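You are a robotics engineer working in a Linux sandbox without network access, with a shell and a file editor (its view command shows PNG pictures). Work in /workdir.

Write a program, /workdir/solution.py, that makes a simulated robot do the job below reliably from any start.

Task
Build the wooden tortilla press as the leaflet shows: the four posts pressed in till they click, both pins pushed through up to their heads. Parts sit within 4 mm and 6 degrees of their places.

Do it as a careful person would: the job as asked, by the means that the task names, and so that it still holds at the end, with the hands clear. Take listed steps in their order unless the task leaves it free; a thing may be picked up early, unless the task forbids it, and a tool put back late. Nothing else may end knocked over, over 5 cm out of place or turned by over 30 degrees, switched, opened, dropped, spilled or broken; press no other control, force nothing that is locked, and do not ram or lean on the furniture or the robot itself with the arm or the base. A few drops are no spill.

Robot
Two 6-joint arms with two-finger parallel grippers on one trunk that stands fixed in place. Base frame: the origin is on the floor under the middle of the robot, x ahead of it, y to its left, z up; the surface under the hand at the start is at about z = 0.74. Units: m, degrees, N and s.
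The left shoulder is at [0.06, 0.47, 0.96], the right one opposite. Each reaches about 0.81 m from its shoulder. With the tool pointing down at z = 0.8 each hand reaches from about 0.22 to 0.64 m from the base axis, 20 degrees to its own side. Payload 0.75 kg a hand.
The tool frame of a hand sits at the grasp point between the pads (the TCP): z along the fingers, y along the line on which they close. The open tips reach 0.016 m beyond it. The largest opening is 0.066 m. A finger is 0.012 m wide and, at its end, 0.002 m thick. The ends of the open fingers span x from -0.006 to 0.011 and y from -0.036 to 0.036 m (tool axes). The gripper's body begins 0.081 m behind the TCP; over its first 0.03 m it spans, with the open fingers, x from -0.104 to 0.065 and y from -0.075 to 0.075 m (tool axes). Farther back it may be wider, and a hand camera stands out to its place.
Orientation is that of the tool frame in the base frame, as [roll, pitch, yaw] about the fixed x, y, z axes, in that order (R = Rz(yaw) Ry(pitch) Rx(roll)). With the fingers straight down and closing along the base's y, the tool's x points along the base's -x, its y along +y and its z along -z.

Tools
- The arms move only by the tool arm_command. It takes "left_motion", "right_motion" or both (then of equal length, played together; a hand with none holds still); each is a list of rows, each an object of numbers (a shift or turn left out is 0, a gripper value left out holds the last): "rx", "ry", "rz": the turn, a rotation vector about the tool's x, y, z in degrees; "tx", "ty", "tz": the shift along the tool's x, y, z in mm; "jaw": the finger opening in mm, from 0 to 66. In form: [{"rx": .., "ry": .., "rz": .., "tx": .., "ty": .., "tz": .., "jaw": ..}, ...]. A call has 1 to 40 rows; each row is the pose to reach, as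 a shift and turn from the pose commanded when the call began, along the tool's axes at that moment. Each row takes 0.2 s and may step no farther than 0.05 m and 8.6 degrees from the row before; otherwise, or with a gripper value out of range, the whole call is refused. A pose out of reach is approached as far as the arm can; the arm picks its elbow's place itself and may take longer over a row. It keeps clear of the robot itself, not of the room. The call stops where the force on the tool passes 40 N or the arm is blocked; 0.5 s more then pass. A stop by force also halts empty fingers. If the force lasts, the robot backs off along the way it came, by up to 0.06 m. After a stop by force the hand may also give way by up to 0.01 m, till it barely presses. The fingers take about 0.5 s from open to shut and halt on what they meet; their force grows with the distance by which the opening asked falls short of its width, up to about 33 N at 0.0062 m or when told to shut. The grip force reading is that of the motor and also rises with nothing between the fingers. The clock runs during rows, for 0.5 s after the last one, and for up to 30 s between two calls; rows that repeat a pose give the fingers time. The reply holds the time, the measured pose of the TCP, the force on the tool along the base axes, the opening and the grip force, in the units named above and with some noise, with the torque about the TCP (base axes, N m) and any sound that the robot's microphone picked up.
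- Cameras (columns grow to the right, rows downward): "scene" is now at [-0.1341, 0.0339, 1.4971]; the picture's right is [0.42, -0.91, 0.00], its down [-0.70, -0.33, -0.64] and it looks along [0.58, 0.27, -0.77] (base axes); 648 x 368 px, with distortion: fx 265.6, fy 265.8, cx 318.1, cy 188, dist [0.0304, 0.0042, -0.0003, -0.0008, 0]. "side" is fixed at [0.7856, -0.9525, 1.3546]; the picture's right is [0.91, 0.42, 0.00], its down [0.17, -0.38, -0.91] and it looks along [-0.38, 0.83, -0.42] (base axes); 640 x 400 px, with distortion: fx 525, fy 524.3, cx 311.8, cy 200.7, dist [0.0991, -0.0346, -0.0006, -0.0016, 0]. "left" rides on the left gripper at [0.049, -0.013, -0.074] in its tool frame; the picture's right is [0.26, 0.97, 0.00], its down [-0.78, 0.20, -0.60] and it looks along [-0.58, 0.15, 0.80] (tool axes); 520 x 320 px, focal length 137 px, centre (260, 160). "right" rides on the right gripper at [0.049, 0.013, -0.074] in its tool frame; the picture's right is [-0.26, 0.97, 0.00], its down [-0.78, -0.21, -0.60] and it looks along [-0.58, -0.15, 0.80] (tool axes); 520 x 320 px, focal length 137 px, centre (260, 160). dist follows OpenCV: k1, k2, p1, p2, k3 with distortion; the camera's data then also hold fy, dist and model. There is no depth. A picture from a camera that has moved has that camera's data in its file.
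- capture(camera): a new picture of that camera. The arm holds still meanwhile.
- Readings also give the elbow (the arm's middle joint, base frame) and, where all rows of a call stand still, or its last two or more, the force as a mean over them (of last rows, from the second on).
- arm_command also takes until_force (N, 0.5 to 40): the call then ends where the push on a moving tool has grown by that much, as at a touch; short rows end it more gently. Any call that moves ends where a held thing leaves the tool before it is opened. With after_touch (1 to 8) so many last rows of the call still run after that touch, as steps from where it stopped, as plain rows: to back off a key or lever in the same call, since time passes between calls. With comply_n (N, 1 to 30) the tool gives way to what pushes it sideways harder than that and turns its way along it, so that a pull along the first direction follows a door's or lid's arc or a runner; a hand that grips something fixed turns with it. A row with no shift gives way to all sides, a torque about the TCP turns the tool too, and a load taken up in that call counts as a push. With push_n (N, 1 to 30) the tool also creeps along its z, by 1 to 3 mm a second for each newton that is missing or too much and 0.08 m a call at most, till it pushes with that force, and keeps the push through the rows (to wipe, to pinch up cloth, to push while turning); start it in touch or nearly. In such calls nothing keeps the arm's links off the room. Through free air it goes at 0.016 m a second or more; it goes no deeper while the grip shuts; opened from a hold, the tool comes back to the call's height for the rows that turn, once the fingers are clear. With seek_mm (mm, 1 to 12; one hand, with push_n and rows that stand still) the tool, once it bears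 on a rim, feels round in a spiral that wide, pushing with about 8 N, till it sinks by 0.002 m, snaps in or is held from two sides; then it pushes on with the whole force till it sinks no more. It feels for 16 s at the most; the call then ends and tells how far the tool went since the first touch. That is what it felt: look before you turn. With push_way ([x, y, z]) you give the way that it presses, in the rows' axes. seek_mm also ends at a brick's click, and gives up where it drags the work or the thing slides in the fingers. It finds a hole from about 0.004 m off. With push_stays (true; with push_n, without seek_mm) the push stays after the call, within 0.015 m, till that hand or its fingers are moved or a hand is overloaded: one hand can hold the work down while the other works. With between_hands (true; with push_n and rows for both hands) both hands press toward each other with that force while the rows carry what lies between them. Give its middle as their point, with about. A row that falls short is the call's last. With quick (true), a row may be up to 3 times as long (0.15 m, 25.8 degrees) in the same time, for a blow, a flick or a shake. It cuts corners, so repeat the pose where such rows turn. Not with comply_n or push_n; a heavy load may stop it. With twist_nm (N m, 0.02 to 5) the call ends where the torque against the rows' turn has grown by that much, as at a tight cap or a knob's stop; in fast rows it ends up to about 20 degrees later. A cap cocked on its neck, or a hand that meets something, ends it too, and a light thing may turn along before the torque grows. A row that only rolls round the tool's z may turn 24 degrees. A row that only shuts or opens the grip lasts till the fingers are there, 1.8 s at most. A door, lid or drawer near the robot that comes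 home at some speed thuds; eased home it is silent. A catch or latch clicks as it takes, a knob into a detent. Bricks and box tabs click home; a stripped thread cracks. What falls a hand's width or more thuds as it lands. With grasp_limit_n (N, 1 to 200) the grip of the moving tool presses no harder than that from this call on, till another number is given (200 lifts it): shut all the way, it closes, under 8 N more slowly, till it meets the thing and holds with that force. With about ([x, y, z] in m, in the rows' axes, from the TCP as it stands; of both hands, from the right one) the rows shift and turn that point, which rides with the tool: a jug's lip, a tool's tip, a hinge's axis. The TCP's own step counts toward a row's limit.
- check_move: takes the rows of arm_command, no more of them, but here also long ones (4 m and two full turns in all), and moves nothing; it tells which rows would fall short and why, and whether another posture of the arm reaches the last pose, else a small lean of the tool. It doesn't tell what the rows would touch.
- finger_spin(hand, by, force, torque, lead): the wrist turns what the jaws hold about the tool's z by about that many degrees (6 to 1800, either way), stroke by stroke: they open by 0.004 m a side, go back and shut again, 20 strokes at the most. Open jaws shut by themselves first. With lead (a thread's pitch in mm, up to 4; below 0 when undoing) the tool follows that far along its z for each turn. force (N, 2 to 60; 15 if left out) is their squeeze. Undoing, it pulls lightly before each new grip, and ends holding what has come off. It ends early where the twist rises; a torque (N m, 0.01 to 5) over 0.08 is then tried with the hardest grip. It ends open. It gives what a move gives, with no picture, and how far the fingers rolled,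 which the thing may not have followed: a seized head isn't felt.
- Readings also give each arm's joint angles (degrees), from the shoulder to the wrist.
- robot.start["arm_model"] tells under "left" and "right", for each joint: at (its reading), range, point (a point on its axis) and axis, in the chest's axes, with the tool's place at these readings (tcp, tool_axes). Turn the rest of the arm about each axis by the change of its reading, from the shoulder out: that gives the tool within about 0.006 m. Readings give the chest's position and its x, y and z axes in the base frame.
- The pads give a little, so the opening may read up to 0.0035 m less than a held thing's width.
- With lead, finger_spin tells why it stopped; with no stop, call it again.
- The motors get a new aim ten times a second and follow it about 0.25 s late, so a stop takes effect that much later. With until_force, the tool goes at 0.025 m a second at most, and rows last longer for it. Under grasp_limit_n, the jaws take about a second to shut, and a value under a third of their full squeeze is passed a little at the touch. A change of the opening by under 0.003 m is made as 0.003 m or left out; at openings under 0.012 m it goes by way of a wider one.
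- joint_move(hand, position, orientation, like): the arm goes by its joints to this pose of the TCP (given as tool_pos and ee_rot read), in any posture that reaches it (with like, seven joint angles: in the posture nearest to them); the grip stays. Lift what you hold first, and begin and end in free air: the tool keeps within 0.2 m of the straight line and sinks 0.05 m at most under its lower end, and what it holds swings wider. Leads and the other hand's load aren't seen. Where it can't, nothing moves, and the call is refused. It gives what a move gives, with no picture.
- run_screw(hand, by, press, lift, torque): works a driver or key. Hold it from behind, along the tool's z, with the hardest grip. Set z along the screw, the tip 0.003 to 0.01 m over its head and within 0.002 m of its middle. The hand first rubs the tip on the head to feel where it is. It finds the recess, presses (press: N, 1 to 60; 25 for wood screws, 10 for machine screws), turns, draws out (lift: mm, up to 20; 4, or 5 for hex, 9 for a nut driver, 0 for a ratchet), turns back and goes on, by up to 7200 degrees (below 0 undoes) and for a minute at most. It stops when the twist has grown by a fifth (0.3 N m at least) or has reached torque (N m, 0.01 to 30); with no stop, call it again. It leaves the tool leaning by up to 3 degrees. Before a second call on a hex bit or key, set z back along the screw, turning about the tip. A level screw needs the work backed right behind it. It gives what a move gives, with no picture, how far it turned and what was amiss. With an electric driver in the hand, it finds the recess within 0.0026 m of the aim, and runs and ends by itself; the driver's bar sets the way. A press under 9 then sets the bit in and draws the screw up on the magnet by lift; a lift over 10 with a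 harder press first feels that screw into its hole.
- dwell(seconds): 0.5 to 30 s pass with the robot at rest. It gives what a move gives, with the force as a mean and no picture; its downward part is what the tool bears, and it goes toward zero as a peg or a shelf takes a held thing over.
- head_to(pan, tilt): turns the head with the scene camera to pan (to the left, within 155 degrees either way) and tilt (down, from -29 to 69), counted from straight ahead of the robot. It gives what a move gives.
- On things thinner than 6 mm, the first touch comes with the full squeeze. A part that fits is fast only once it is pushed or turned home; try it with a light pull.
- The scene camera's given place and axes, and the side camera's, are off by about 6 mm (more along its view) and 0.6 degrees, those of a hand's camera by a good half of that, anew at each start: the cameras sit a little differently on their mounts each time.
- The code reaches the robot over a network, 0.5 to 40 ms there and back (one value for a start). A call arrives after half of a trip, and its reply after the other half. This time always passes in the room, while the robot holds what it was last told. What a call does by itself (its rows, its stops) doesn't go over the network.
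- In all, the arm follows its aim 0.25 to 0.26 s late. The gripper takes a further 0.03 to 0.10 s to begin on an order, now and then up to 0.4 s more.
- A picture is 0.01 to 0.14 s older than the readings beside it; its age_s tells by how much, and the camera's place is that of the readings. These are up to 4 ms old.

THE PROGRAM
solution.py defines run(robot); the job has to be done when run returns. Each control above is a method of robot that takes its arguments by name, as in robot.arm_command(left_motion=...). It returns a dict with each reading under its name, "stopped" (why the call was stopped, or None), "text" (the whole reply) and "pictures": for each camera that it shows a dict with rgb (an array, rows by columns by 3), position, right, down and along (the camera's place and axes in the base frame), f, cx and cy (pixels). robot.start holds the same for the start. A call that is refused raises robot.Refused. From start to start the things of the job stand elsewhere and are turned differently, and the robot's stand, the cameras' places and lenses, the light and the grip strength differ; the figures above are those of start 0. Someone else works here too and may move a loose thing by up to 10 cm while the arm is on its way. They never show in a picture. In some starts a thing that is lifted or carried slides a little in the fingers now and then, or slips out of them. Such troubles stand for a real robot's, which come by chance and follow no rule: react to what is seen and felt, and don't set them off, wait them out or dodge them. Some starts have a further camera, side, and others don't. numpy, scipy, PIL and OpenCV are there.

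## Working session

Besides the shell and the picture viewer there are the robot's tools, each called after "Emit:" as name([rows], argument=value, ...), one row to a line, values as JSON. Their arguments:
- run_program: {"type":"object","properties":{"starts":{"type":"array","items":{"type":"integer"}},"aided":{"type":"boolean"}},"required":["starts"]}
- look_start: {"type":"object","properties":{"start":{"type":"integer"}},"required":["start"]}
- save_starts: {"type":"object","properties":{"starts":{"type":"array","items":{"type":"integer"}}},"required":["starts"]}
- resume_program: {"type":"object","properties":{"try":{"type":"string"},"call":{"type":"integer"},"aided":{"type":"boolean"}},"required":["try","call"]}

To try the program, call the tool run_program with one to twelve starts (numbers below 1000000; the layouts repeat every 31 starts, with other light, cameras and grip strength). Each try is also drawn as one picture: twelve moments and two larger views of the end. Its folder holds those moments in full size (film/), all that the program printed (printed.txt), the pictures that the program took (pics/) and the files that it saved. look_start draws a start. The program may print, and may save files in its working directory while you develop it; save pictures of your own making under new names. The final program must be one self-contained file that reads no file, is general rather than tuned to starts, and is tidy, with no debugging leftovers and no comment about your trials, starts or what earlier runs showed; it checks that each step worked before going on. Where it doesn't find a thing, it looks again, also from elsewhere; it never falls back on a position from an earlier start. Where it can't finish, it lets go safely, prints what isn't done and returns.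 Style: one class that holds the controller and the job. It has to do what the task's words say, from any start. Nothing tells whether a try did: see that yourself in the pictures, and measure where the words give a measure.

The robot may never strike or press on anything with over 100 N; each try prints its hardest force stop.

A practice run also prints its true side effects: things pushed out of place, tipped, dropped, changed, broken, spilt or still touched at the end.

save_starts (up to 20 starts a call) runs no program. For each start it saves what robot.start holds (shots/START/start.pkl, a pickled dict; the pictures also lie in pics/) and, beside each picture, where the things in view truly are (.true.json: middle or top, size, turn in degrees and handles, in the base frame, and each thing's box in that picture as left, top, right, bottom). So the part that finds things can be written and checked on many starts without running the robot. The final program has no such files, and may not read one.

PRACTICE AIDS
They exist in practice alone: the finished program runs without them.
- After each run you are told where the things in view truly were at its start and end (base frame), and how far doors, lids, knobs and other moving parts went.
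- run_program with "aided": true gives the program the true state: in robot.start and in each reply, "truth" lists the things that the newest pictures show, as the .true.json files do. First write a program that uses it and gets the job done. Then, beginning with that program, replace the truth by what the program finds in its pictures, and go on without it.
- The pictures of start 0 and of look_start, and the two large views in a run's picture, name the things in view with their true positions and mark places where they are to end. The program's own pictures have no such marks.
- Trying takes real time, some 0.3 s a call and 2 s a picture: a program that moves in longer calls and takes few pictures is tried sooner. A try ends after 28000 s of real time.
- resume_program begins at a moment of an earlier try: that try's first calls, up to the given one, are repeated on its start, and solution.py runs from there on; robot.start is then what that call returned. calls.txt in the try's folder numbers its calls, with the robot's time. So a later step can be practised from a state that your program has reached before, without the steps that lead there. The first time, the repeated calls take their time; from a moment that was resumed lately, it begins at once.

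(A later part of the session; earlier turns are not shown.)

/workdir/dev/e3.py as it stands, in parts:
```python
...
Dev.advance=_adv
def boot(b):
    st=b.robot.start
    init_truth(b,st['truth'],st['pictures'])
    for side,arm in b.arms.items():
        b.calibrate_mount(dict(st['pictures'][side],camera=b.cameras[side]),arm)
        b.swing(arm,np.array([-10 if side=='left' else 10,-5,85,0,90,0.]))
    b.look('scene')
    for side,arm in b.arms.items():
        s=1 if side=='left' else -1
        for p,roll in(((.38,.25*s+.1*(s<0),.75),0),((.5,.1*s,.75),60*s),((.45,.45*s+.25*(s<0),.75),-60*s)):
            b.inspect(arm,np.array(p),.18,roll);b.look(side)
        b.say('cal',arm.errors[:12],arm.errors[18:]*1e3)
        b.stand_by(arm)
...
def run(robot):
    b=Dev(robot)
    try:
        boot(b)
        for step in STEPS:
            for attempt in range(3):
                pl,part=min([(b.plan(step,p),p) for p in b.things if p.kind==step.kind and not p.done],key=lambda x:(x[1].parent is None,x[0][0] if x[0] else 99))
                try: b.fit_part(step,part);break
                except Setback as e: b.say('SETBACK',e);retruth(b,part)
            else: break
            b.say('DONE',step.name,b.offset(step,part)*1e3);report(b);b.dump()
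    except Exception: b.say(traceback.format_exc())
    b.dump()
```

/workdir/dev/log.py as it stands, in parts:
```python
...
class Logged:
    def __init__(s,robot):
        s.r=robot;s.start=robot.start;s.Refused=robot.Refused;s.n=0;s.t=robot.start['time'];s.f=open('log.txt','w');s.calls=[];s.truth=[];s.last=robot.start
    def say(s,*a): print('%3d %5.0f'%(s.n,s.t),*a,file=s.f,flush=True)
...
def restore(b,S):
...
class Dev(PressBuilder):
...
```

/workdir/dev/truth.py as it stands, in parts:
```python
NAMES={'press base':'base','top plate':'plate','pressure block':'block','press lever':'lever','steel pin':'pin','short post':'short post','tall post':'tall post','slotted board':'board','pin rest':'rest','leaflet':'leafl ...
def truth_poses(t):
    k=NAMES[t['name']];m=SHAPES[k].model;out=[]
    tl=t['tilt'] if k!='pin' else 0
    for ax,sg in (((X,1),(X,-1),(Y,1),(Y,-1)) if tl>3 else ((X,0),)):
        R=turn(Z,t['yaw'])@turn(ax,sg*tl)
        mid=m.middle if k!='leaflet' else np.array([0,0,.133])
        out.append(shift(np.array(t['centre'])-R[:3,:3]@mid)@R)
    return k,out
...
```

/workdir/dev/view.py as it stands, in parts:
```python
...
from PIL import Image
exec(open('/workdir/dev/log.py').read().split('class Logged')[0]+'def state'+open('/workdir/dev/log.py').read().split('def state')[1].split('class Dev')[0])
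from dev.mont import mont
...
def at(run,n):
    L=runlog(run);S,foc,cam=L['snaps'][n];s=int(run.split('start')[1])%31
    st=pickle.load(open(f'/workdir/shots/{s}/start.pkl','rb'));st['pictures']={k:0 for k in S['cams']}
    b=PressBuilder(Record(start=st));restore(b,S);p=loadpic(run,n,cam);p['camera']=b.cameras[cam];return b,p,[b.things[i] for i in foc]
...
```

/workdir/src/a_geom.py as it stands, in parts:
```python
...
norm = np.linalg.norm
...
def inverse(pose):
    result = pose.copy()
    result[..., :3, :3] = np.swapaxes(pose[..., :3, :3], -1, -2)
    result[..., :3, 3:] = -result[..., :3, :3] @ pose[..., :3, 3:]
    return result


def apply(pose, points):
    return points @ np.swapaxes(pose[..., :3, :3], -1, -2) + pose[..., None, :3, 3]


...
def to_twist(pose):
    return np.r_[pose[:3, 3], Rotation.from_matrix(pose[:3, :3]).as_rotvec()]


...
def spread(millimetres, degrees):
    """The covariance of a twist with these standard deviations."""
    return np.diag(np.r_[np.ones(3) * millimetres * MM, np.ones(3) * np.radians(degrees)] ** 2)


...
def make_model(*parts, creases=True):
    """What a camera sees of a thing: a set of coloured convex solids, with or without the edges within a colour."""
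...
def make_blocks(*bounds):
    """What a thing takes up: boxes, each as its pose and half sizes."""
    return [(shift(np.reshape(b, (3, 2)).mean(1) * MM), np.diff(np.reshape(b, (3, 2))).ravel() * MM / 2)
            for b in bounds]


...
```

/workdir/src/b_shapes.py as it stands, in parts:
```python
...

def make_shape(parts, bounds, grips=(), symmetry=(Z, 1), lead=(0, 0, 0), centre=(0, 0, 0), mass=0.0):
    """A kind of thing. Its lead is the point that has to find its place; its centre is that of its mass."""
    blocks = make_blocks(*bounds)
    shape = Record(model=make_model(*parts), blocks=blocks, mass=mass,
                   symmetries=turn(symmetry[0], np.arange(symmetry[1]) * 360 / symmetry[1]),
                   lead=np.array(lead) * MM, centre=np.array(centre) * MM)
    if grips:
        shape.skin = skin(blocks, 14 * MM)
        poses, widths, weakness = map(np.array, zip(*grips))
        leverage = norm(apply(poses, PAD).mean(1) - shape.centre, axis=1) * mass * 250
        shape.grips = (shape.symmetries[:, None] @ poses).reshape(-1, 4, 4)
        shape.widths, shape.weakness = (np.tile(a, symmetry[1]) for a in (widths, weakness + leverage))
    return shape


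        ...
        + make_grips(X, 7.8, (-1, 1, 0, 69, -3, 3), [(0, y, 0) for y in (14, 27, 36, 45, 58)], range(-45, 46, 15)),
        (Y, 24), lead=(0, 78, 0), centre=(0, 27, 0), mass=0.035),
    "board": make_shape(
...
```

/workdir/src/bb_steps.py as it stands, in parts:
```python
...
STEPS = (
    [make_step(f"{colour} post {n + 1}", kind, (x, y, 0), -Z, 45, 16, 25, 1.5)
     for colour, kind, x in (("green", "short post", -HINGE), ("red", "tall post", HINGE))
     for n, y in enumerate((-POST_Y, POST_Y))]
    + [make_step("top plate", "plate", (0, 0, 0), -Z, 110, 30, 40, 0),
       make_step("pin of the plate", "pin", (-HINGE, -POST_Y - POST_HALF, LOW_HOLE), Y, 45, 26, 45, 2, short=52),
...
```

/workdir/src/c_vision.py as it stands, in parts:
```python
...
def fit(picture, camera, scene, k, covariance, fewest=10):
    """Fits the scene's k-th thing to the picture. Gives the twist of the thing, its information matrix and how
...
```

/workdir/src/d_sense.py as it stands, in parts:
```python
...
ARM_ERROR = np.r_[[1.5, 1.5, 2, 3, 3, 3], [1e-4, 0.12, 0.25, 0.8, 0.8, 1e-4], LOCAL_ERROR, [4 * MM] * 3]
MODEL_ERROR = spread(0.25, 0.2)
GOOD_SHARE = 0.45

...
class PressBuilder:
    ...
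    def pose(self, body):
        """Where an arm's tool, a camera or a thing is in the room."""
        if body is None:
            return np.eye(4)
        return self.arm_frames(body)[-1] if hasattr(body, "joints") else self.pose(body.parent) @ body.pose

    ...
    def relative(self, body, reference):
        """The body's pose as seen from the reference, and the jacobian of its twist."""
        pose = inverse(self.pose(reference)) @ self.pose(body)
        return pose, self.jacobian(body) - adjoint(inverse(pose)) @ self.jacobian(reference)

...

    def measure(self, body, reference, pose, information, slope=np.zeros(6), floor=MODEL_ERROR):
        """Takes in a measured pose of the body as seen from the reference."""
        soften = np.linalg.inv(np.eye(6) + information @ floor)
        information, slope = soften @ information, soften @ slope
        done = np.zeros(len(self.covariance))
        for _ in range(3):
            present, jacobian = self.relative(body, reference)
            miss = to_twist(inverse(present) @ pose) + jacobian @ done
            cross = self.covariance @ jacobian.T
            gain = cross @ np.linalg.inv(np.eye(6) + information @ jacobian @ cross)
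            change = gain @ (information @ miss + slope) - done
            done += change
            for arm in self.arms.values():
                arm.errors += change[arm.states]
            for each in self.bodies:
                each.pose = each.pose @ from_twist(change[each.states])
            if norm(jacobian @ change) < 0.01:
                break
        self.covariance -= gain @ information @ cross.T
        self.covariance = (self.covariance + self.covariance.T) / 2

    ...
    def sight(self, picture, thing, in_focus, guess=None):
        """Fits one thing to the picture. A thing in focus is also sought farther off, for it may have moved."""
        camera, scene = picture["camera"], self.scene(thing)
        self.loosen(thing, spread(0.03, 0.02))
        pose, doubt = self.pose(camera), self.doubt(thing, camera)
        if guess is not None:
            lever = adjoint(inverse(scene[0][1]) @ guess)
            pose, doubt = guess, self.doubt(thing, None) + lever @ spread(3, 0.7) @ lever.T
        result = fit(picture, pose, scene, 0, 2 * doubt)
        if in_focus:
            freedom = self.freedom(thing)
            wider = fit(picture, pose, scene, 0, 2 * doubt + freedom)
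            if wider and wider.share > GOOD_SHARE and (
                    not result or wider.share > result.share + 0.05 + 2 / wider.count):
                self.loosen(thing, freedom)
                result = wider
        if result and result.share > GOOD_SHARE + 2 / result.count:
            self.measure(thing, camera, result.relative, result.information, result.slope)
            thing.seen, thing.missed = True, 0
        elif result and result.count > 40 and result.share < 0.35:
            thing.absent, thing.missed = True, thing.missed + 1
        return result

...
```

```bash
cd /workdir && cat > dev/ent.sh <<'E'
#!/bin/bash
# summary of entering attempts: ./dev/ent.sh run...
for r in "$@"; do echo "== $r"; grep -E "enter|adv to|snap|approach" runs/$r/log.txt | awk '/approach/{printf "\n%s %s: ",$5,$6} /adv/{s=substr($0,index($0,"[")+1);s=substr(s,1,index(s,"]")-1);gsub(/ +/," ",s);printf "%s/%s[%s] ", $5,substr($6,2,length($6)-2),s} /snap/{printf "SNAP "}'; echo; done
E
chmod +x dev/ent.sh; dev/ent.sh 014_start{7,8,29,1,14} | grep -v "^pin" | cut -c1-420; sed -n '/DONE top plate/,$p' runs/014_start8/log.txt | cut -c1-190 | head -50
```

```text
== 014_start7

green post: 10/0[ 0.8 0.3 10. ] 0/3[0.8 0.5 1.2] 0/9[1.1 0.7 1.1] 0/14[1. 0.9 0.8] SNAP 0/19[0.9 0.9 0.6] 
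green post: 10/0[-0. -0.3 10.1] 0/3[-0.1 -0.8 1.1] 0/9[ 0.2 -0.5 0.9] 0/14[ 0.4 -0.3 0.8] SNAP 0/19[0.4 0.1 0. ] 
red post: 10/0[-0.3 -0.1 9.6] SNAP 0/3[0. 0.7 0.5] 
red post: 10/0[-1.3 -0.2 11.9] 0/3[ 0.6 -0.2 3.7] 0/9[ 1.3 -0.3 3.5] 0/14[ 1.4 -0.2 3.4] SNAP 0/19[1. 0.6 2.2] 
top plate: 24/0[ 0.4 -0. 24.5] 38/0[ 0.2 0.7 36.3] 24/0[-0.2 -0.3 24.7] 0/3[ 0.7 -0. -0.8] 
approach :: 
approach :: 
== 014_start8

green post: 10/0[ 0.3 0.6 10.8] 0/3[ 0.1 -0.3 0.5] 0/9[0.1 0. 0.4] 0/14[-0.3 0.3 0.3] SNAP 0/19[-0.8 0.5 -0.7] 
green post: 10/0[-0.3 3.5 15.1] 24/0[ 1.5 0.6 24.1] 10/0[ 0.1 0. 10.8] 0/3[-0.1 -0.1 0.4] 0/9[-0.5 0.2 0.3] SNAP 0/14[-0.2 0.5 -0.8] 
red post: 10/0[-0.7 -0.6 9.5] 0/3[-0.2 0.4 1.4] 0/9[-0.4 0.6 1.3] 0/14[-0.6 0.7 1.3] SNAP 0/19[-1.5 1.1 0.2] 
red post: 10/0[ 0.1 -0.4 11.7] 0/3[1.8 0.4 1.6] 0/9[1.9 0.5 1.3] SNAP 0/14[1.8 0.3 0. ] 
top plate: 24/0[ 0. 1.3 23.7] 0/3[ 0.5 -0.7 -0.3] 
== 014_start29

green post: 10/0[ 1.3 1.9 15.2] 24/0[-0.6 -0.8 23.3] 10/0[ 0.3 -0.1 10.6] 0/3[-0.3 -0.5 0.2] 0/9[-0.1 -0.3 -0.2] 0/14[-0.3 -0.2 -0.2] SNAP 0/19[-0.4 -0.3 -1.1] 
green post: 10/0[ 0. -0.4 10.1] 0/3[-0.4 -0.7 0.3] SNAP 0/9[-0.1 -0.7 -0.9] 
red post: 10/0[-0.2 -0.3 9.6] 0/3[-0.6 -0.4 0.7] SNAP 0/9[ 0.1 -0.4 -0.2] 
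red post: 10/0[-1.5 1.7 16. ] 24/0[ 2.8 4.2 28.5] 10/0[ 0.3 -0.3 10.7] 0/3[ 0.2 -0.2 1.7] 0/9[ 0.1 -0.5 1.6] SNAP 0/14[ 0. -0.2 0.9] 
top plate: 24/0[-0.6 -0.9 23.4] 0/3[ 0.8 -2.3 -0.8] 
== 014_start1

green post: 10/0[ 0. 0.5 12.2] 7/2[-0.3 0.3 4.7] 0/3[-0.3 0.2 0.3] 0/9[-0.6 -0.1 0.1] 0/14[-0.7 -0.3 -0.1] SNAP 0/19[-0.6 0. -1.2] 
green post: 10/0[ 0.6 1.1 12.1] 7/2[-0.4 -0.9 4.6] 0/3[-0.3 -1.3 0.1] SNAP 0/9[-0.5 -2.2 -1.1] 
red post: 10/0[ 0.2 1.1 13.5] 7/2[-0.7 -0. 4.6] 0/3[-0.1 -0.8 0.6] SNAP 0/9[ 0.1 -1.6 -0.7] 
red post: 10/0[-0. -1. 10.8] 0/3[-0.6 -3.7 0.9] SNAP 0/9[ 1.7 -4.1 -0.4] 
top plate: 24/0[-0.4 1.9 27.6] 21/2[ 2.1 1.4 21.1] 38/0[ 0.8 -0.2 32.9] 24/0[ 0.7 0.8 28.3] 21/2[ 1.2 1.4 25.5] 38/0[ 0.4 0.2 37. ] 24/0[ 0.2 1.6 29.5] 38/0[ 0. -0.5 36.1] 24/0[ 0.4 -0.3 27.6] 21/2[ 0.4 -1.7 21.6] 0/3[ 0.1 -0.8 -0.8] 
== 014_start14

green post: 10/0[-0.4 0. 10.5] 0/3[-0.3 0.4 0.4] SNAP 0/9[-0.2 0. -0.7] 
green post: 10/0[-0.5 -0.1 9. ] 0/3[-0.4 0.1 3.8] SNAP 0/9[-0.9 0.5 2.6] 
red post: 10/0[ 0.5 0.8 13.5] 7/2[-0.3 -0.3 5.8] 0/3[-0.2 -1. 0.1] 0/9[-0. -0.8 -0.1] SNAP 0/14[ 0. -0.8 -0.2] 
red post: 10/0[ 0.5 -0.6 10.2] 0/3[ 2.5 -1.3 0.8] SNAP 0/9[ 1. -0.1 -0.1] 
top plate: 
approach :: 
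top plate: 
approach :: 
top plate: 
approach :: 
253   322 DONE top plate [ 0.4 -0.3  0.2]
254   322   look scene 
254   322 TRUE base [364. 186.] -109.0 [('plate', [-15.0, -1.0, 23.0], 0), ('short post', [-102.0, -24.0, 15.0], 0), ('short post', [-102.0, 23.0, 15.0], 0), ('tall post', [101.0, 23.0, 40.0
254   322 fit_part pin of the plate pin
254   322 stand_by right
254   322 pick left pin 
257   336   look left *pin:0.77/120(0.5mm 0.6d)
258   337   settle 1 calls miss [ 0.1 -1.   1.2] [-0.1  0.2  0.2]
259   337   look left *pin:0.62/136(0.4mm 0.8d)
261   339   settle 2 calls miss [0.1 0.4 1.2] [0.2 0.1 0. ]
263   341   settle 1 calls miss [-0.7  0.8  0.7] [0.1 0.1 0.2]
263   341   close: miss [-0.8  0.8  0.7  0.1  0.1  0.2] grip at [ 0. 32. 12.] z [ 0.  0. -1.] w 0.0078
264   342   closed 6.5 33.5
266   344   look left *pin:0.70/46(8.9mm 3.5d)
266   344 stand_by right
266   344 approach left pin of the plate pin
268   348   look left *base:0.92/80(0.3mm 0.1d) *pin:0.81/46(0.2mm 1.6d)
268   348 enter 
269   350   settle 1 calls miss [-1.1  0.4  0.4] [-0.1  0.1  0.1]
270   350   look left *base:0.89/82(0.1mm 0.0d) *pin:0.78/46(0.1mm 1.1d)
271   351   settle 1 calls miss [-0.5  0.3  0. ] [-0.1  0.2  0.1]
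272   352   adv to 72 F0: off [ -0.3 -73.5  -0.7] rot [-0.5  0.1  0.1] F [-1.2 -5.   1.2] w 6.5
273   353   adv to 69 F2: off [ -0.4 -68.4  -0.7] rot [ 0.1  0.4 -0.4] F [-1.2 -7.   1.1] w 6.5
274   353   look left plate:0.46/183 short_post:0.19/67 *base:0.93/55(3.7mm 1.0d) *pin:0.70/40(1.1mm 1.9d)
274   353 drive   
275   355   adv to 52 F0: off [ -1.7 -57.   -2.5] rot [-1.2  0.5 -0. ] F [-1.  -7.1  0. ] w 6.6
276   356   adv to 52 F2: off [ -1.5 -51.4   0.5] rot [ 0.1  0.4 -0.3] F [-0.3 -3.1 -4.2] w 6.5
277   356   look left plate:0.29/65 *base:0.62/72(10.7mm 5.7d) *pin:none short_post:0.23/45
277   356 let_go left base
281   360   look left *base:0.56/108(0.4mm 0.2d) *pin:0.48/81(12.6mm 7.5d) plate:0.21/127
281   360 push_pin_home pin of the plate pin
281   360 stand_by right
284   367   look left base:0.30/178 tall_post:0.05/92 *pin:0.26/73(1.0mm 1.6d) plate:0.38/294 short_post:0.19/55
284   367    SETBACK in push_pin_home : pin not where expected
284   367    SETBACK in fit_part : pin not where expected
284   367 SETBACK pin not where expected
286   371 fit_part pin of the plate pin
286   371 stand_by right
286   371 pick left pin 
289   380   look left rest:0.28/84 tall_post:0.07/67 plate:0.16/255 *pin:0.26/80(3.1mm 1.0d) short_post:0.00/64 tall_post:0.06/55
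289   380    SETBACK in pick : pin not where expected
289   380    SETBACK in fit_part : pin not where expected
289   380 SETBACK pin not where expected
291   383 fit_part pin of the plate pin
291   383 stand_by right
291   383 pick left pin 
293   388   look left plate:0.18/227 rest:0.26/86 *pin:0.20/80(2.7mm 1.3d) tall_post:0.03/66 short_post:0.02/63 tall_post:0.03/63
293   388    SETBACK in pick : pin not where expected
293   388    SETBACK in fit_part : pin not where expected
293   388 SETBACK pin not where expected
```

```bash
cd /workdir && F=2 W=260,200 N=3 ./py dev/view.py 014_start8:259 014_start8:266 014_start8:270 014_start8:274 014_start8:277 014_start8:281; sed -n '/DONE top plate/,$p' runs/014_start28/log.txt | grep -E "adv|look|SETB" | cut -c1-150 | head -24;  sed -n '/DONE top plate/,$p' runs/014_start29/log.txt | grep -E "adv|look|SETB" | cut -c1-150 | head -16
```

```text
238   309   look scene 
242   323   look right *pin:0.75/119(0.4mm 0.6d)
244   324   look right *pin:0.75/134(0.3mm 0.7d)
251   331   look right *pin:0.52/54(2.2mm 0.4d)
254   339   look right pin:0.36/94 *base:0.86/91(0.5mm 0.0d) *pin:0.71/57(2.4mm 1.7d)
259   343   look right *base:0.85/98(0.6mm 0.1d) *pin:0.74/53(9.0mm 2.0d)
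264   349   adv to 72 F0: off [ -1.8 -77.3   0.2] rot [-0.3  0.1 -0.7] F [ 7.2 -8.1 -3.1] w 6.4
265   350   adv to 69 F2: off [ -0.2 -67.9   1.6] rot [ 1.  -0.3 -0.8] F [ 4.8 -8.2 -1.1] w 6.7
266   350   look right plate:0.37/208 *base:0.82/91(6.3mm 2.6d) *pin:0.65/53(0.9mm 0.5d)
267   352   adv to 86 F0: off [  0.5 -86.4   0.2] rot [-0.1 -0.3 -0. ] F [-3.1  1.5  0.6] w 6.4
268   352   look right *base:0.89/95(0.4mm 0.7d) *pin:0.73/51(1.7mm 1.3d)
271   356   adv to 72 F0: off [ -2.3 -77.3  -0.6] rot [-0.2 -0.2 -0.3] F [ 7.2 -7.8 -2.4] w 6.4
272   357   adv to 69 F2: off [ -0.1 -67.3   0.8] rot [ 0.9 -0.5 -0.9] F [ 5.4 -8.  -2.5] w 6.7
273   357   look right plate:0.37/207 *base:0.84/85(6.1mm 2.4d) *pin:0.80/53(0.6mm 1.6d)
274   359   adv to 86 F0: off [ -0.3 -85.4  -0.5] rot [ 0.2 -0.1  0.3] F [ 6.2 -3.3 -2.6] w 6.4
275   359   look right *base:0.88/92(0.5mm 0.6d) *pin:0.74/53(0.5mm 0.0d)
277   362   adv to 72 F0: off [ -0.4 -76.3   0.4] rot [-0.4 -0.2 -0.6] F [ 8.2 -6.9 -3. ] w 6.4
278   363   adv to 69 F2: off [  0.4 -67.    1. ] rot [ 0.9 -0.4 -0.7] F [ 5.  -6.9 -1.9] w 6.4
279   363   look right plate:0.34/203 *base:0.90/88(6.4mm 2.4d) *pin:0.82/53(0.4mm 0.6d)
280   366   adv to 86 F0: off [ -0.2 -85.5   0.1] rot [ 0.1 -0.1  0.1] F [ 7.  -4.3 -2.5] w 6.4
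281   366   look right *base:0.93/94(0.2mm 0.6d) *pin:0.71/53(0.5mm 0.1d)
283   368   adv to 72 F0: off [ -0.8 -76.   -0.7] rot [-0.1 -0.2 -0.3] F [ 5.7 -4.1 -2. ] w 6.4
284   370   adv to 69 F2: off [ -0.5 -66.6   0.4] rot [ 1.1 -0.  -0.8] F [ 3.8 -5.2 -1.7] w 6.7
285   370   look right plate:0.33/202 *base:0.89/88(5.7mm 2.3d) *pin:0.71/51(0.6mm 0.1d)
260   342   look scene 
263   355   look left board:0.40/202 *pin:0.83/117(0.1mm 0.2d)
265   357   look left board:0.28/145 *pin:0.66/128(0.2mm 0.3d)
272   364   look left *pin:0.82/54(11.6mm 0.7d) board:0.30/159
274   368   look left *base:0.84/89(0.6mm 0.3d) *pin:0.71/53(1.4mm 1.0d)
277   370   look left *base:0.87/88(0.3mm 0.2d) *pin:0.77/53(0.2mm 0.3d)
280   373   adv to 72 F0: off [  0.1 -74.8  -0. ] rot [-0.7  0.2 -0.1] F [-1.8 -8.3  2.1] w 6.4
281   374   adv to 69 F2: off [ -0.7 -68.6  -0.2] rot [ 0.3  0.3 -0.7] F [-0.7 -7.1  1.9] w 6.4
282   374   look left plate:0.42/238 *base:0.88/80(2.9mm 1.5d) *pin:0.87/45(3.1mm 0.6d)
283   376   adv to 52 F0: off [ -1.  -56.5  -2.5] rot [-1.   0.2 -0. ] F [-2.4 -6.5 -0.2] w 6.7
284   377   adv to 52 F2: off [ -0.9 -50.3   0.3] rot [ 0.6  0.1 -0.3] F [ 1.  -1.8 -4.5] w 6.7
285   377   look left plate:0.21/101 *base:0.82/56(12.5mm 5.2d) *pin:0.74/45(0.2mm 1.0d)
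289   381   look left *base:0.87/150(0.5mm 0.6d) *pin:0.44/108(4.5mm 4.5d)
292   389   look left *pin:0.48/89(9.1mm 9.2d)
294   391   look left *pin:0.31/91(0.7mm 2.1d)
294   391    SETBACK in push_pin_home : pin not where expected
```

View /workdir/tmp/m.png

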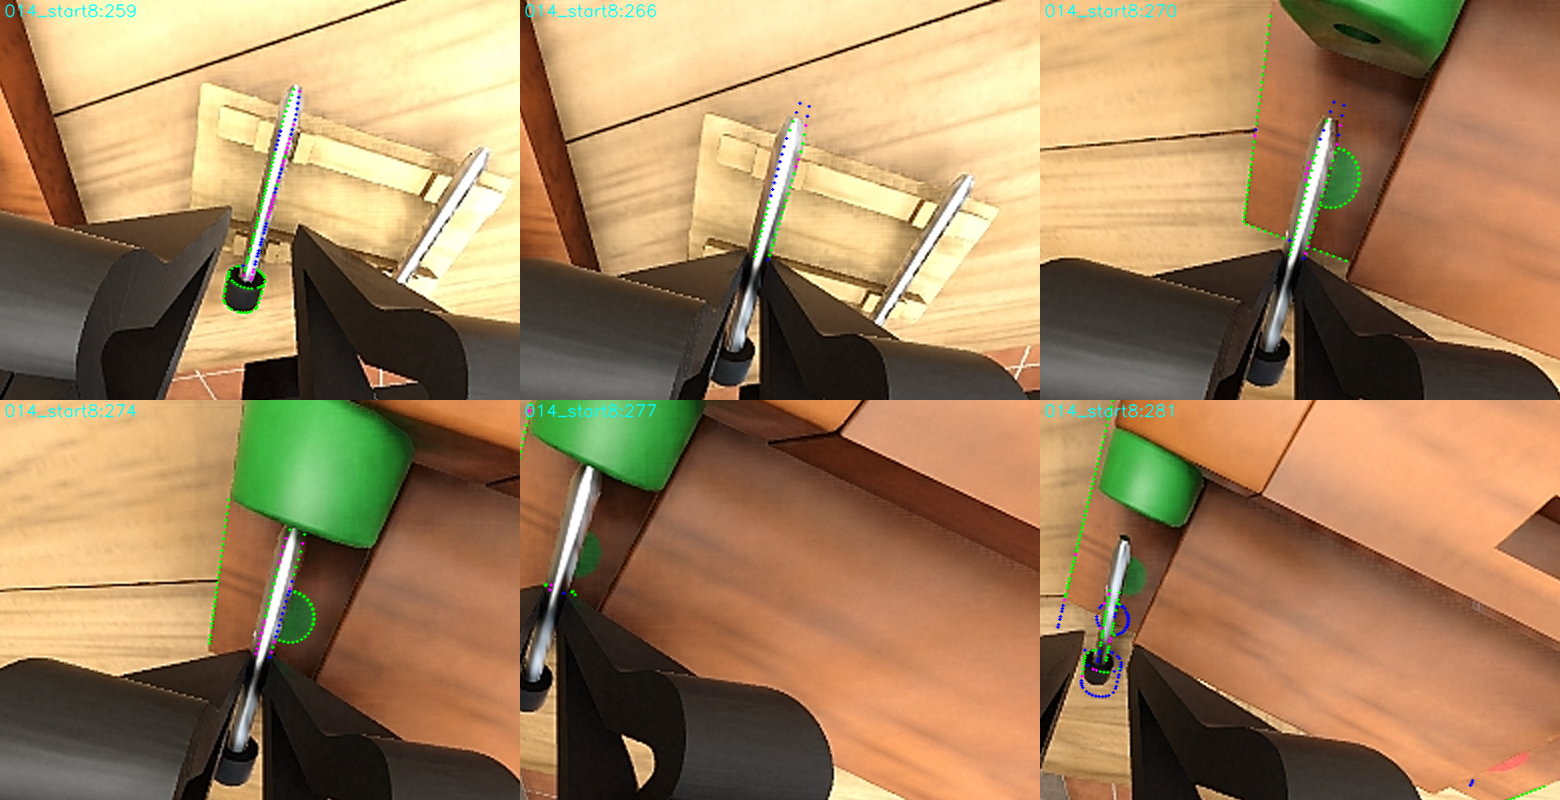

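```bash
cd /workdir && python3 - <<'E'
p='src/b_shapes.py';s=open(p).read()
s=s.replace('''lead=(0, 0, 0), centre=(0, 0, 0), mass=0.0):
    """A kind of thing. Its lead is the point that has to find its place; its centre is that of its mass."""
    blocks = make_blocks(*bounds)
    shape = Record(model=make_model(*parts), blocks=blocks, mass=mass,''','''lead=(0, 0, 0), centre=(0, 0, 0), mass=0.0,
               blur=(0.25, 0.2)):
    """A kind of thing. Its lead is the point that has to find its place; its centre is that of its mass; its blur is
    how far off it may seem to be."""
    blocks = make_blocks(*bounds)
    shape = Record(model=make_model(*parts), blocks=blocks, mass=mass, blur=spread(*blur),''')
s=s.replace("centre=(0, 27, 0), mass=0.035)","centre=(0, 27, 0), mass=0.035, blur=(0.6, 1.0))")
open(p,'w').write(s)
p='src/d_sense.py';s=open(p).read()
s=s.replace("MODEL_ERROR = spread(0.25, 0.2)\n","")
s=s.replace("information, slope=np.zeros(6), floor=MODEL_ERROR):","information, slope, floor):")
s=s.replace("result = fit(picture, pose, scene, 0, 2 * doubt)","doubt = 2 * doubt + thing.shape.blur\n        result = fit(picture, pose, scene, 0, doubt)")
s=s.replace("wider = fit(picture, pose, scene, 0, 2 * doubt + freedom)","wider = fit(picture, pose, scene, 0, doubt + freedom)")
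s=s.replace("self.measure(thing, camera, result.relative, result.information, result.slope)","self.measure(thing, camera, result.relative, result.information, result.slope, thing.shape.blur)")
open(p,'w').write(s)
p='dev/log.py';s=open(p).read()
s=s.replace("s.t=robot.start['time']","s.t=robot.start.get('time',0)")
s+='''def resumed(robot):
    """a Dev at the capture call named in tmp/resume.txt, or None"""
    if 'arm_model' in robot.start and robot.start.get('time',1)==0: return None
    run,n=open('/workdir/tmp/resume.txt').read().split();n=int(n);L=pickle.load(open(f'/workdir/runs/{run}/log.pkl','rb'));S,foc,cam=L['snaps'][n]
    st=pickle.load(open('/workdir/shots/%d/start.pkl'%(int(run.split('start')[1].split('_')[0])%31),'rb'));st['pictures']={k:0 for k in S['cams']}
    real=robot.start;b=Dev(Record(start=st,Refused=robot.Refused));b.robot.r=robot;restore(b,S);b.robot.n=n
    b.robot.calls=[c for c in L['calls'] if c[0]<=n];b.robot.last=[c[3] for c in b.robot.calls if c[1]!='capture'][-1];b.robot.truth=real.get('truth',[])
    for a in b.arms.values(): a.force=np.zeros(3)
    b.say('resumed',run,n,list(real));return b
'''
open(p,'w').write(s)
E
cat > tmp/p1.py <<'E'
from dev.view import *
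for run,ns in(('014_start8',(266,268,270)),('014_start29',(272,274,277)),('014_start28',(251,254,259)),('014_start7',(251,)),('014_start1',(258,))):
  for n in ns:
    b,p,foc=at(run,n);pin=[t for t in foc if t.kind=='pin'][0];P=pin.pose.copy();r=b.sight(p,pin,True)
    print(run,n,r and (round(r.share,2),r.count),to_twist(inverse(P)@pin.pose)*[1e3,1e3,1e3,57,57,57])
E
./py tmp/p1.py;F=2 W=260,200 N=3 ./py dev/view.py 014_start7:251 014_start1:258 014_start28:251 014_start14:254:all 014_start28:215:all 014_start29:272
```

```text
014_start8 266 (np.float64(0.71), 44) [ 0.2  1.6 10.8  3.4 -0.   0.3]
014_start8 268 (np.float64(0.79), 46) [ 0.1 -0.   0.9  0.8 -0.   0.2]
014_start8 270 (np.float64(0.81), 46) [ 0.  -0.1  0.1  0.6 -0.   0.1]
014_start29 272 (np.float64(0.82), 53) [ 0.2  4.4 10.   0.5 -0.   0.3]
014_start29 274 (np.float64(0.75), 53) [ 0.  -0.3  0.8 -0.3  0.   0. ]
014_start29 277 (np.float64(0.78), 53) [ 0.  -0.1  0.   0.1  0.   0. ]
014_start28 251 (np.float64(0.81), 53) [ 0.3  5.8  0.6 12.2 -0.  -0. ]
014_start28 254 (np.float64(0.71), 57) [-0.1 -0.4  0.7  0.1  0.  -0.1]
014_start28 259 (np.float64(0.72), 57) [-0.1 -0.1  0.5 -0.   0.  -0.1]
014_start7 251 (np.float64(0.39), 54) [0. 0. 0. 0. 0. 0.]
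014_start1 258 (np.float64(0.53), 48) [ 0.3  0.7 -0.9  0.9  0.   0.2]
```

View /workdir/tmp/m.png

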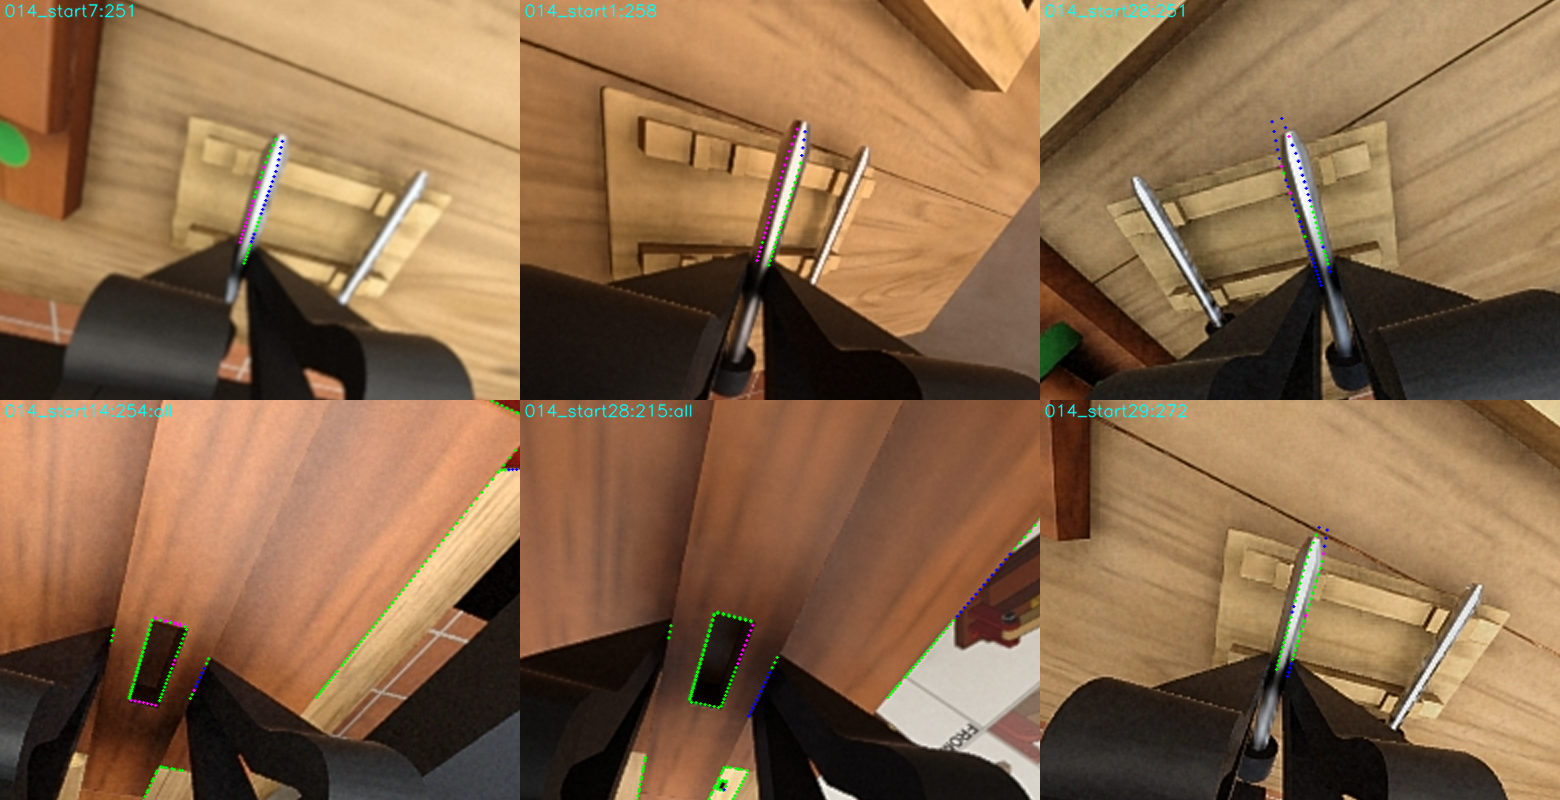

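```bash
cd /workdir && echo "014_start8 254" > tmp/resume.txt && python3 - <<'E'
p='dev/e3.py';s=open(p).read()
s=s.replace('''    b=Dev(robot)
    try:
        boot(b)
        for step in STEPS:
''','''    b=resumed(robot)
    try:
        if not b: b=Dev(robot);boot(b)
        for step in STEPS[sum(t.done for t in b.things):]:
''')
s=s.replace("def boot(b):",'''_sight=Dev.sight
def _s(s,picture,thing,in_focus,guess=None):
    if thing.kind=='pin' and thing.parent is picture['camera'].parent:
        thing.seen=True;T={NAMES.get(t['name'],''):t for t in sorted(s.robot.truth,key=lambda t:-norm(np.array(t['centre'])-s.pose(thing)[:3,3]))}
        if 'base' in T and 'pin' in T:
            B=truth_poses(T['base'])[1][0];s.say('   true pin',apply(inverse(B),np.array([T['pin']['centre']]))*1e3,T['pin']['yaw']-T['base']['yaw'],T['pin']['tilt'],T['pin']['foot_top_z'],'est',apply(s.relative(thing,s.base)[0],np.array([[0,.031,0]]))*1e3,'base',T['base']['centre'],T['base']['yaw'])
        return None
    return _sight(s,picture,thing,in_focus,guess)
Dev.sight=_s
def boot(b):''')
s=s.replace("for attempt in range(3):","for attempt in range(1):")
open(p,'w').write(s)
E
./mk dev/truth.py dev/log.py dev/e3.py && python3 -c "import solution"; sed -n 254,257p runs/014_start8/calls.txt | cut -c1-100
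```

```text
254 321.8 s capture
255 331.1 s arm_command
256 335.6 s arm_command
257 335.6 s capture
```

Emit:
resume_program(try="014_start8", call=254, aided=true)

```text
start 8: the program ran to its end; ended at 524 s after 154 calls; force stops 0; side effects: none; picture: runs/015_start8/film.png
truly, at the start (base frame, m): press base middle [0.364, 0.187, 0.751], turned -109.0 degrees; top plate middle [0.311, 0.512, 0.763], turned -94.0 degrees; pressure block middle [0.388, -0.159, 0.757], turned -84.0 degrees; press lever middle [0.595, 0.476, 0.752], turned 139.0 degrees; steel pin middle [0.299, -0.026, 0.764], turned -119.0 degrees; steel pin middle [0.264, -0.088, 0.764], turned -119.0 degrees; short post middle [0.325, -0.248, 0.747], turned -143.0 degrees; short post middle [0.537, 0.104, 0.747], turned -179.0 degrees; tall post middle [0.555, 0.265, 0.747], turned 127.0 degrees; tall post middle [0.611, -0.111, 0.747], turned 94.0 degrees; pin rest middle [0.286, -0.06, 0.752], turned -119.0 degrees; slotted board middle [0.485, -0.123, 0.75], turned -97.0 degrees; leaflet middle [0.739, 0.145, 0.873], turned -84.0 degrees
truly, at the end (base frame, m): press base middle [0.415, 0.175, 0.751], turned -99.0 degrees; top plate middle [0.414, 0.191, 0.785], turned -100.0 degrees; pressure block middle [0.411, 0.176, 0.813], turned -100.0 degrees; press lever middle [0.412, 0.195, 0.841], turned -95.0 degrees; steel pin middle [0.425, 0.276, 0.793], turned -99.0 degrees; steel pin middle [0.339, 0.086, 0.839], turned -99.0 degrees; short post middle [0.407, 0.279, 0.777], turned 81.0 degrees; short post middle [0.453, 0.272, 0.777], turned -99.0 degrees; tall post middle [0.423, 0.071, 0.802], turned 81.0 degrees; tall post middle [0.376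, 0.078, 0.802], turned -99.0 degrees; pin rest middle [0.285, -0.061, 0.752], turned -119.0 degrees; slotted board middle [0.485, -0.123, 0.75], turned -97.0 degrees; leaflet middle [0.739, 0.145, 0.873], turned -84.0 degrees
```

```bash
cd /workdir; d=$(ls -d runs/* | tail -1); echo $d; cut -c1-190 $d/log.txt | grep -v settle | head -70
```

```text
runs/015_start8
254     0 resumed 014_start8 254 ['stopped', 'text', 'time', 'left_tool_pos', 'left_ee_rot', 'left_wrist_force', 'left_ft_torque', 'left_gripper_width', 'left_grip_force', 'left_joint angles
254     0 fit_part pin of the plate pin
254     0 stand_by right
254     0 pick left pin 
257   335   look left *pin:0.77/121(0.6mm 0.7d) plate:0.43/50
259   336   look left *pin:0.71/137(0.3mm 1.2d)
264   342   close: miss [ 0.3  0.3 -0.6  0.1  0.1  0.1] grip at [ 0. 32. 12.] z [ 0.  0. -1.] w 0.0078
265   343   closed 6.5 32.4
267   344    true pin [[221.3   5.3  37. ]] -10.0 15 [0.787, 0.811] est [[222.    6.8  37.7]] base [0.364, 0.186, 0.751] -109.0
267   344   look left 
267   344 stand_by right
267   344 approach left pin of the plate pin
270   352    true pin [[-103.4  -95.9   32. ]] 0.0 2 [0.784, 0.804] est [[-103.6  -94.1   33.5]] base [0.364, 0.186, 0.751] -109.0
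270   352   look left *base:0.96/82(0.3mm 0.1d)
270   352 enter 
272   353    true pin [[-100.3  -86.4   31. ]] 1.0 2 [0.783, 0.803] est [[-100.7  -85.1   31.8]] base [0.364, 0.186, 0.751] -109.0
272   353   look left *base:0.91/89(0.3mm 0.1d)
275   356   adv to 72 F0: off [  1.  -73.9   0.1] rot [ 0. -0. -0.] F [-0.8 -7.2  3.1] w 6.6
276   357   adv to 69 F2: off [  0.9 -65.6   1.3] rot [ 1.1 -0.1 -0.3] F [-0.3 -3.3 -1.2] w 6.5
277   357    true pin [[-101.8  -66.8   30. ]] 0.0 2 [0.781, 0.804] est [[-101.7  -65.8   31.3]] base [0.364, 0.186, 0.751] -109.0
277   357   look left *base:0.91/80(0.2mm 0.1d)
277   357 drive   
278   359   adv to 52 F0: off [  0.7 -53.3   0.3] rot [ 0.3 -0.   0.1] F [-0.6 -3.2  0.2] w 6.5
279   360   adv to 52 F2: off [  0.3 -49.8   1. ] rot [ 0.6  0.3 -0.4] F [ 0.2 -4.6 -1.2] w 6.5
280   360    true pin [[-102.  -51.   31.]] 0.0 2 [0.782, 0.803] est [[-102.   -49.8   31.7]] base [0.364, 0.186, 0.751] -109.0
280   360   look left *base:0.69/65(0.2mm 0.1d)
280   360 let_go left base
284   363   look left *base:0.95/127(0.6mm 0.2d) *pin:0.66/80(3.3mm 2.9d)
284   363 push_pin_home pin of the plate pin
284   363 stand_by right
287   370   look left *pin:0.83/79(0.4mm 0.5d)
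289   372   look left *pin:0.77/88(0.5mm 1.0d)
293   376   close: miss [ 1.2  0.8 -0.5  0.2 -0.2  0. ] grip at [ 0.  -7.2 12.6] z [ 0.   0.3 -1. ] w 0.0185
294   377   closed 17.5 32.5
294   377 drive   
295   380   adv to -1 F0: off [ 0.6 -1.5 -1.3] rot [-0.2  0.3 -0.4] F [ 0.1 -6.7  4.7] w 17.5
296   381   adv to -1 F2: off [ 0.9  3.3 -0.5] rot [ 0.4  0.7 -1.1] F [-0.  -5.2 -0.3] w 17.5
297   381    true pin [[-101.8   -0.9   31. ]] 0.0 1 [0.783, 0.803] est [[-101.8   -2.    30.2]] base [0.366, 0.185, 0.751] -110.0
297   381   look left *base:0.99/121(3.4mm 1.0d)
297   381 let_go left base
301   385   look left *base:0.99/148(0.5mm 0.2d) *pin:0.93/53(2.2mm 1.1d)
301   385 DONE pin of the plate [ 0.5 -2.6  1.9]
302   385   look scene 
302   385 TRUE base [366. 185.] -110.0 [('plate', [-16.0, 1.0, 23.0], 0), ('pin', [-102.0, -1.0, 31.0], 7), ('short post', [-102.0, -23.0, 15.0], 0), ('short post', [-101.0, 24.0, 15.0], 0),
302   385 fit_part pressure block block
302   385 stand_by right
302   385 pick left block 
304   391   look left *block:0.81/77(0.1mm 0.3d)
309   394   look left *block:0.87/88(0.3mm 0.3d)
313   399   close: miss [-0.8 -0.2 -0.4 -0.1  0.1 -0.2] grip at [-21.4   0.   19.1] z [ 0.7 -0.  -0.7] w 0.03
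314   400   closed 28.9 33.1
316   402   look left *block:0.83/77(1.1mm 0.7d)
316   402 stand_by right
316   402 approach left pressure block block
318   406   look left *plate:0.99/178(1.5mm 0.5d) *block:0.77/78(0.1mm 0.2d)
318   406 enter 
320   407   look left *plate:0.97/160(0.3mm 0.4d) *block:0.86/78(0.2mm 0.4d)
325   412   adv to 6 F0: off [ 1.1 -0.2  5.9] rot [ 0.  -0.3 -0.1] F [-0.6  0.6  2.2] w 28.9
326   412   look left *plate:1.00/132(0.6mm 0.3d) *block:0.91/65(0.2mm 0.2d)
326   412 drive   
327   414   adv to 0 F3: off [-0.4 -0.6 -0.1] rot [ 0.4  0.8 -0.4] F [3.8 0.3 7.4] w 28.9
328   414   look left *plate:0.98/119(0.2mm 0.2d) *block:0.83/63(0.6mm 0.3d)
328   414 let_go left plate
332   417   look left *plate:0.99/157(0.5mm 0.2d) *block:0.95/76(1.1mm 0.5d)
332   417 DONE pressure block [ 0.8 -0.4 -0.1]
333   417   look scene 
333   417 TRUE base [366. 185.] -110.0 [('plate', [-17.0, 0.0, 23.0], 0), ('block', [-1.0, 1.0, 51.0], 0), ('pin', [-103.0, -1.0, 31.0], 1), ('short post', [-102.0, -23.0, 15.0], 0), ('short
333   417 fit_part lever lever
333   417 stand_by right
333   417 pick left lever 
```

```bash
cd /workdir && cut -c1-190 runs/015_start8/log.txt | grep -v settle | sed -n '71,140p'
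```

```text
336   427   look left *lever:0.99/168(3.1mm 0.5d)
338   429   look left *lever:0.99/172(2.2mm 0.3d)
342   433   close: miss [ 0.9 -0.3 -0.5  0.1  0.   0.1] grip at [-86.   0.  12.] z [ 0.  0. -1.] w 0.03
343   434   closed 29.1 32.4
345   435   look left *lever:0.90/147(0.4mm 0.7d)
345   435 stand_by right
345   435 approach left lever lever
348   446   look left *lever:0.87/139(1.1mm 0.4d) *base:1.00/17(0.4mm 0.2d)
348   446 enter 
350   447   look left *lever:0.88/139(0.7mm 0.2d) *base:1.00/24(0.3mm 0.1d)
352   450   adv to 21 F0: off [-0.3  0.1 20.3] rot [ 0.   0.  -0.1] F [0.7 0.8 1. ] w 29.1
353   450   look left *lever:0.88/137(0.3mm 0.1d) *base:1.00/18(0.3mm 0.1d)
353   450 drive   
354   452   adv to 0 F3: off [-7.2 -1.  -3.2] rot [ 0.2  1.2 -0.3] F [1.1 2.4 4.5] w 29.1
355   452   look left *lever:0.92/132(0.4mm 0.1d) *base:0.94/35(0.3mm 0.1d)
355   452 let_go left base
359   455   look left *lever:0.98/164(1.4mm 1.0d) *base:1.00/64(0.3mm 0.1d)
359   455 DONE lever [-9.7 -0.2 -2.1]
360   455   look scene 
360   455 TRUE base [366. 185.] -110.0 [('plate', [-17.0, 0.0, 23.0], 0), ('block', [-1.0, 1.0, 51.0], 0), ('lever', [-19.0, 0.0, 79.0], 0), ('pin', [-102.0, -1.0, 31.0], 0), ('short post', 
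360   455 fit_part pin of the lever pin
360   455 stand_by left
361   463 pick right pin 
363   468   look right *pin:0.71/100(0.4mm 0.8d)
365   469   look right *pin:0.67/113(0.4mm 0.6d)
368   473   close: miss [-0.5  0.4  0.6 -0.1  0.1 -0.1] grip at [ 0. 32. 12.] z [ 0.  0. -1.] w 0.0078
369   474   closed 6.5 32.8
371   475    true pin [[294.6  -2.4  39. ]] -9.0 15 [0.79, 0.813] est [[295.4  -1.8  39.2]] base [0.366, 0.185, 0.751] -110.0
371   475   look right 
371   475 stand_by left
371   475 approach right pin of the lever pin
373   479    true pin [[ 101.4 -100.4   80. ]] -1.0 29 [0.829, 0.856] est [[ 102.6 -100.6   80.8]] base [0.366, 0.185, 0.751] -110.0
373   479   look right *base:0.91/125(0.3mm 0.1d)
373   479 enter 
376   482    true pin [[100.7 -83.6  80. ]] -1.0 29 [0.828, 0.855] est [[101.2 -83.9  80. ]] base [0.366, 0.185, 0.751] -110.0
376   482   look right *base:0.87/128(0.1mm 0.1d)
381   487   adv to 72 F0: off [  0.9 -77.7  -1.1] rot [-0.4 -0.3  0.5] F [ 3.3 -0.2 -1.8] w 6.5
382   489   adv to 69 F2: off [ -0.  -60.7   0.9] rot [0.9 0.1 0.2] F [-8.  -4.6  1.1] w 6.5
383   489    true pin [[101.  -61.1  80. ]] 0.0 29 [0.828, 0.855] est [[101.5 -61.5  80.3]] base [0.367, 0.185, 0.751] -110.0
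383   489   look right *base:0.89/152(1.1mm 0.2d)
383   489 drive   
384   491   adv to 52 F0: off [ -0.7 -61.5   0.7] rot [-0.3 -0.1  0.7] F [ 9.  -2.1  1.9] w 6.6
385   492   adv to 52 F2: off [ -0.4 -52.3   1.5] rot [ 0.8 -0.2  1.1] F [-1.5 -3.3 -0.6] w 6.6
386   492    true pin [[ 99.5 -60.2  80. ]] -1.0 30 [0.828, 0.856] est [[ 99.9 -61.5  80.5]] base [0.372, 0.184, 0.751] -108.0
386   492   look right lever:0.14/232 *base:0.55/193(5.0mm 2.5d)
386   492 let_go right base
390   497   look right *base:0.92/195(1.9mm 0.7d) *pin:0.65/46(2.9mm 1.9d)
390   497 push_pin_home pin of the lever pin
390   497 stand_by right
394   509   look left *pin:0.61/117(2.9mm 4.4d)
396   511   look left *pin:0.59/127(0.7mm 1.2d)
399   514   close: miss [-0.3  0.8  0.   0.1  0.   0.3] grip at [ -2.7 -15.   10.2] z [ 0.2  0.3 -0.9] w 0.0185
400   515   closed 17.6 32.9
400   515 drive   
401   518   adv to -1 F0: off [ 6.4 -7.5 -5.5] rot [-0.6 -0.2 -0.3] F [-2.2 -8.4 -2.2] w 17.8
402   519   adv to -1 F2: off [ 4.3  0.5 -0.6] rot [ 0.5 -0.1 -0.3] F [ 2.  -6.4 -4.8] w 18.0
403   519    true pin [[ 98.6 -60.3  80. ]] -5.0 28 [0.828, 0.855] est [[105.    0.7  78.7]] base [0.414, 0.175, 0.751] -99.0
403   519   look left lever:0.05/178 *base:0.12/83(0.1mm 0.0d) plate:0.05/106 tall_post:0.10/61 block:0.02/53
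403   519 let_go left base
407   524   look left tall_post:0.24/54 pin:0.11/53 *pin:0.80/66(4.9mm 2.9d) short_post:0.00/43 lever:0.11/246 plate:0.08/174 *base:0.08/99(0.2mm 0.1d) block:0.01/47
407   524 DONE pin of the lever [ 1.4 -3.7 -0.6]
408   524   look scene base:0.10/96 plate:0.35/42
408   524 TRUE base [415. 175.] -99.0 [('plate', [-16.0, -3.0, 23.0], 0), ('block', [-0.0, -4.0, 51.0], 0), ('lever', [-19.0, -6.0, 79.0], 0), ('pin', [-101.0, -6.0, 31.0], 15), ('pin', [100
```

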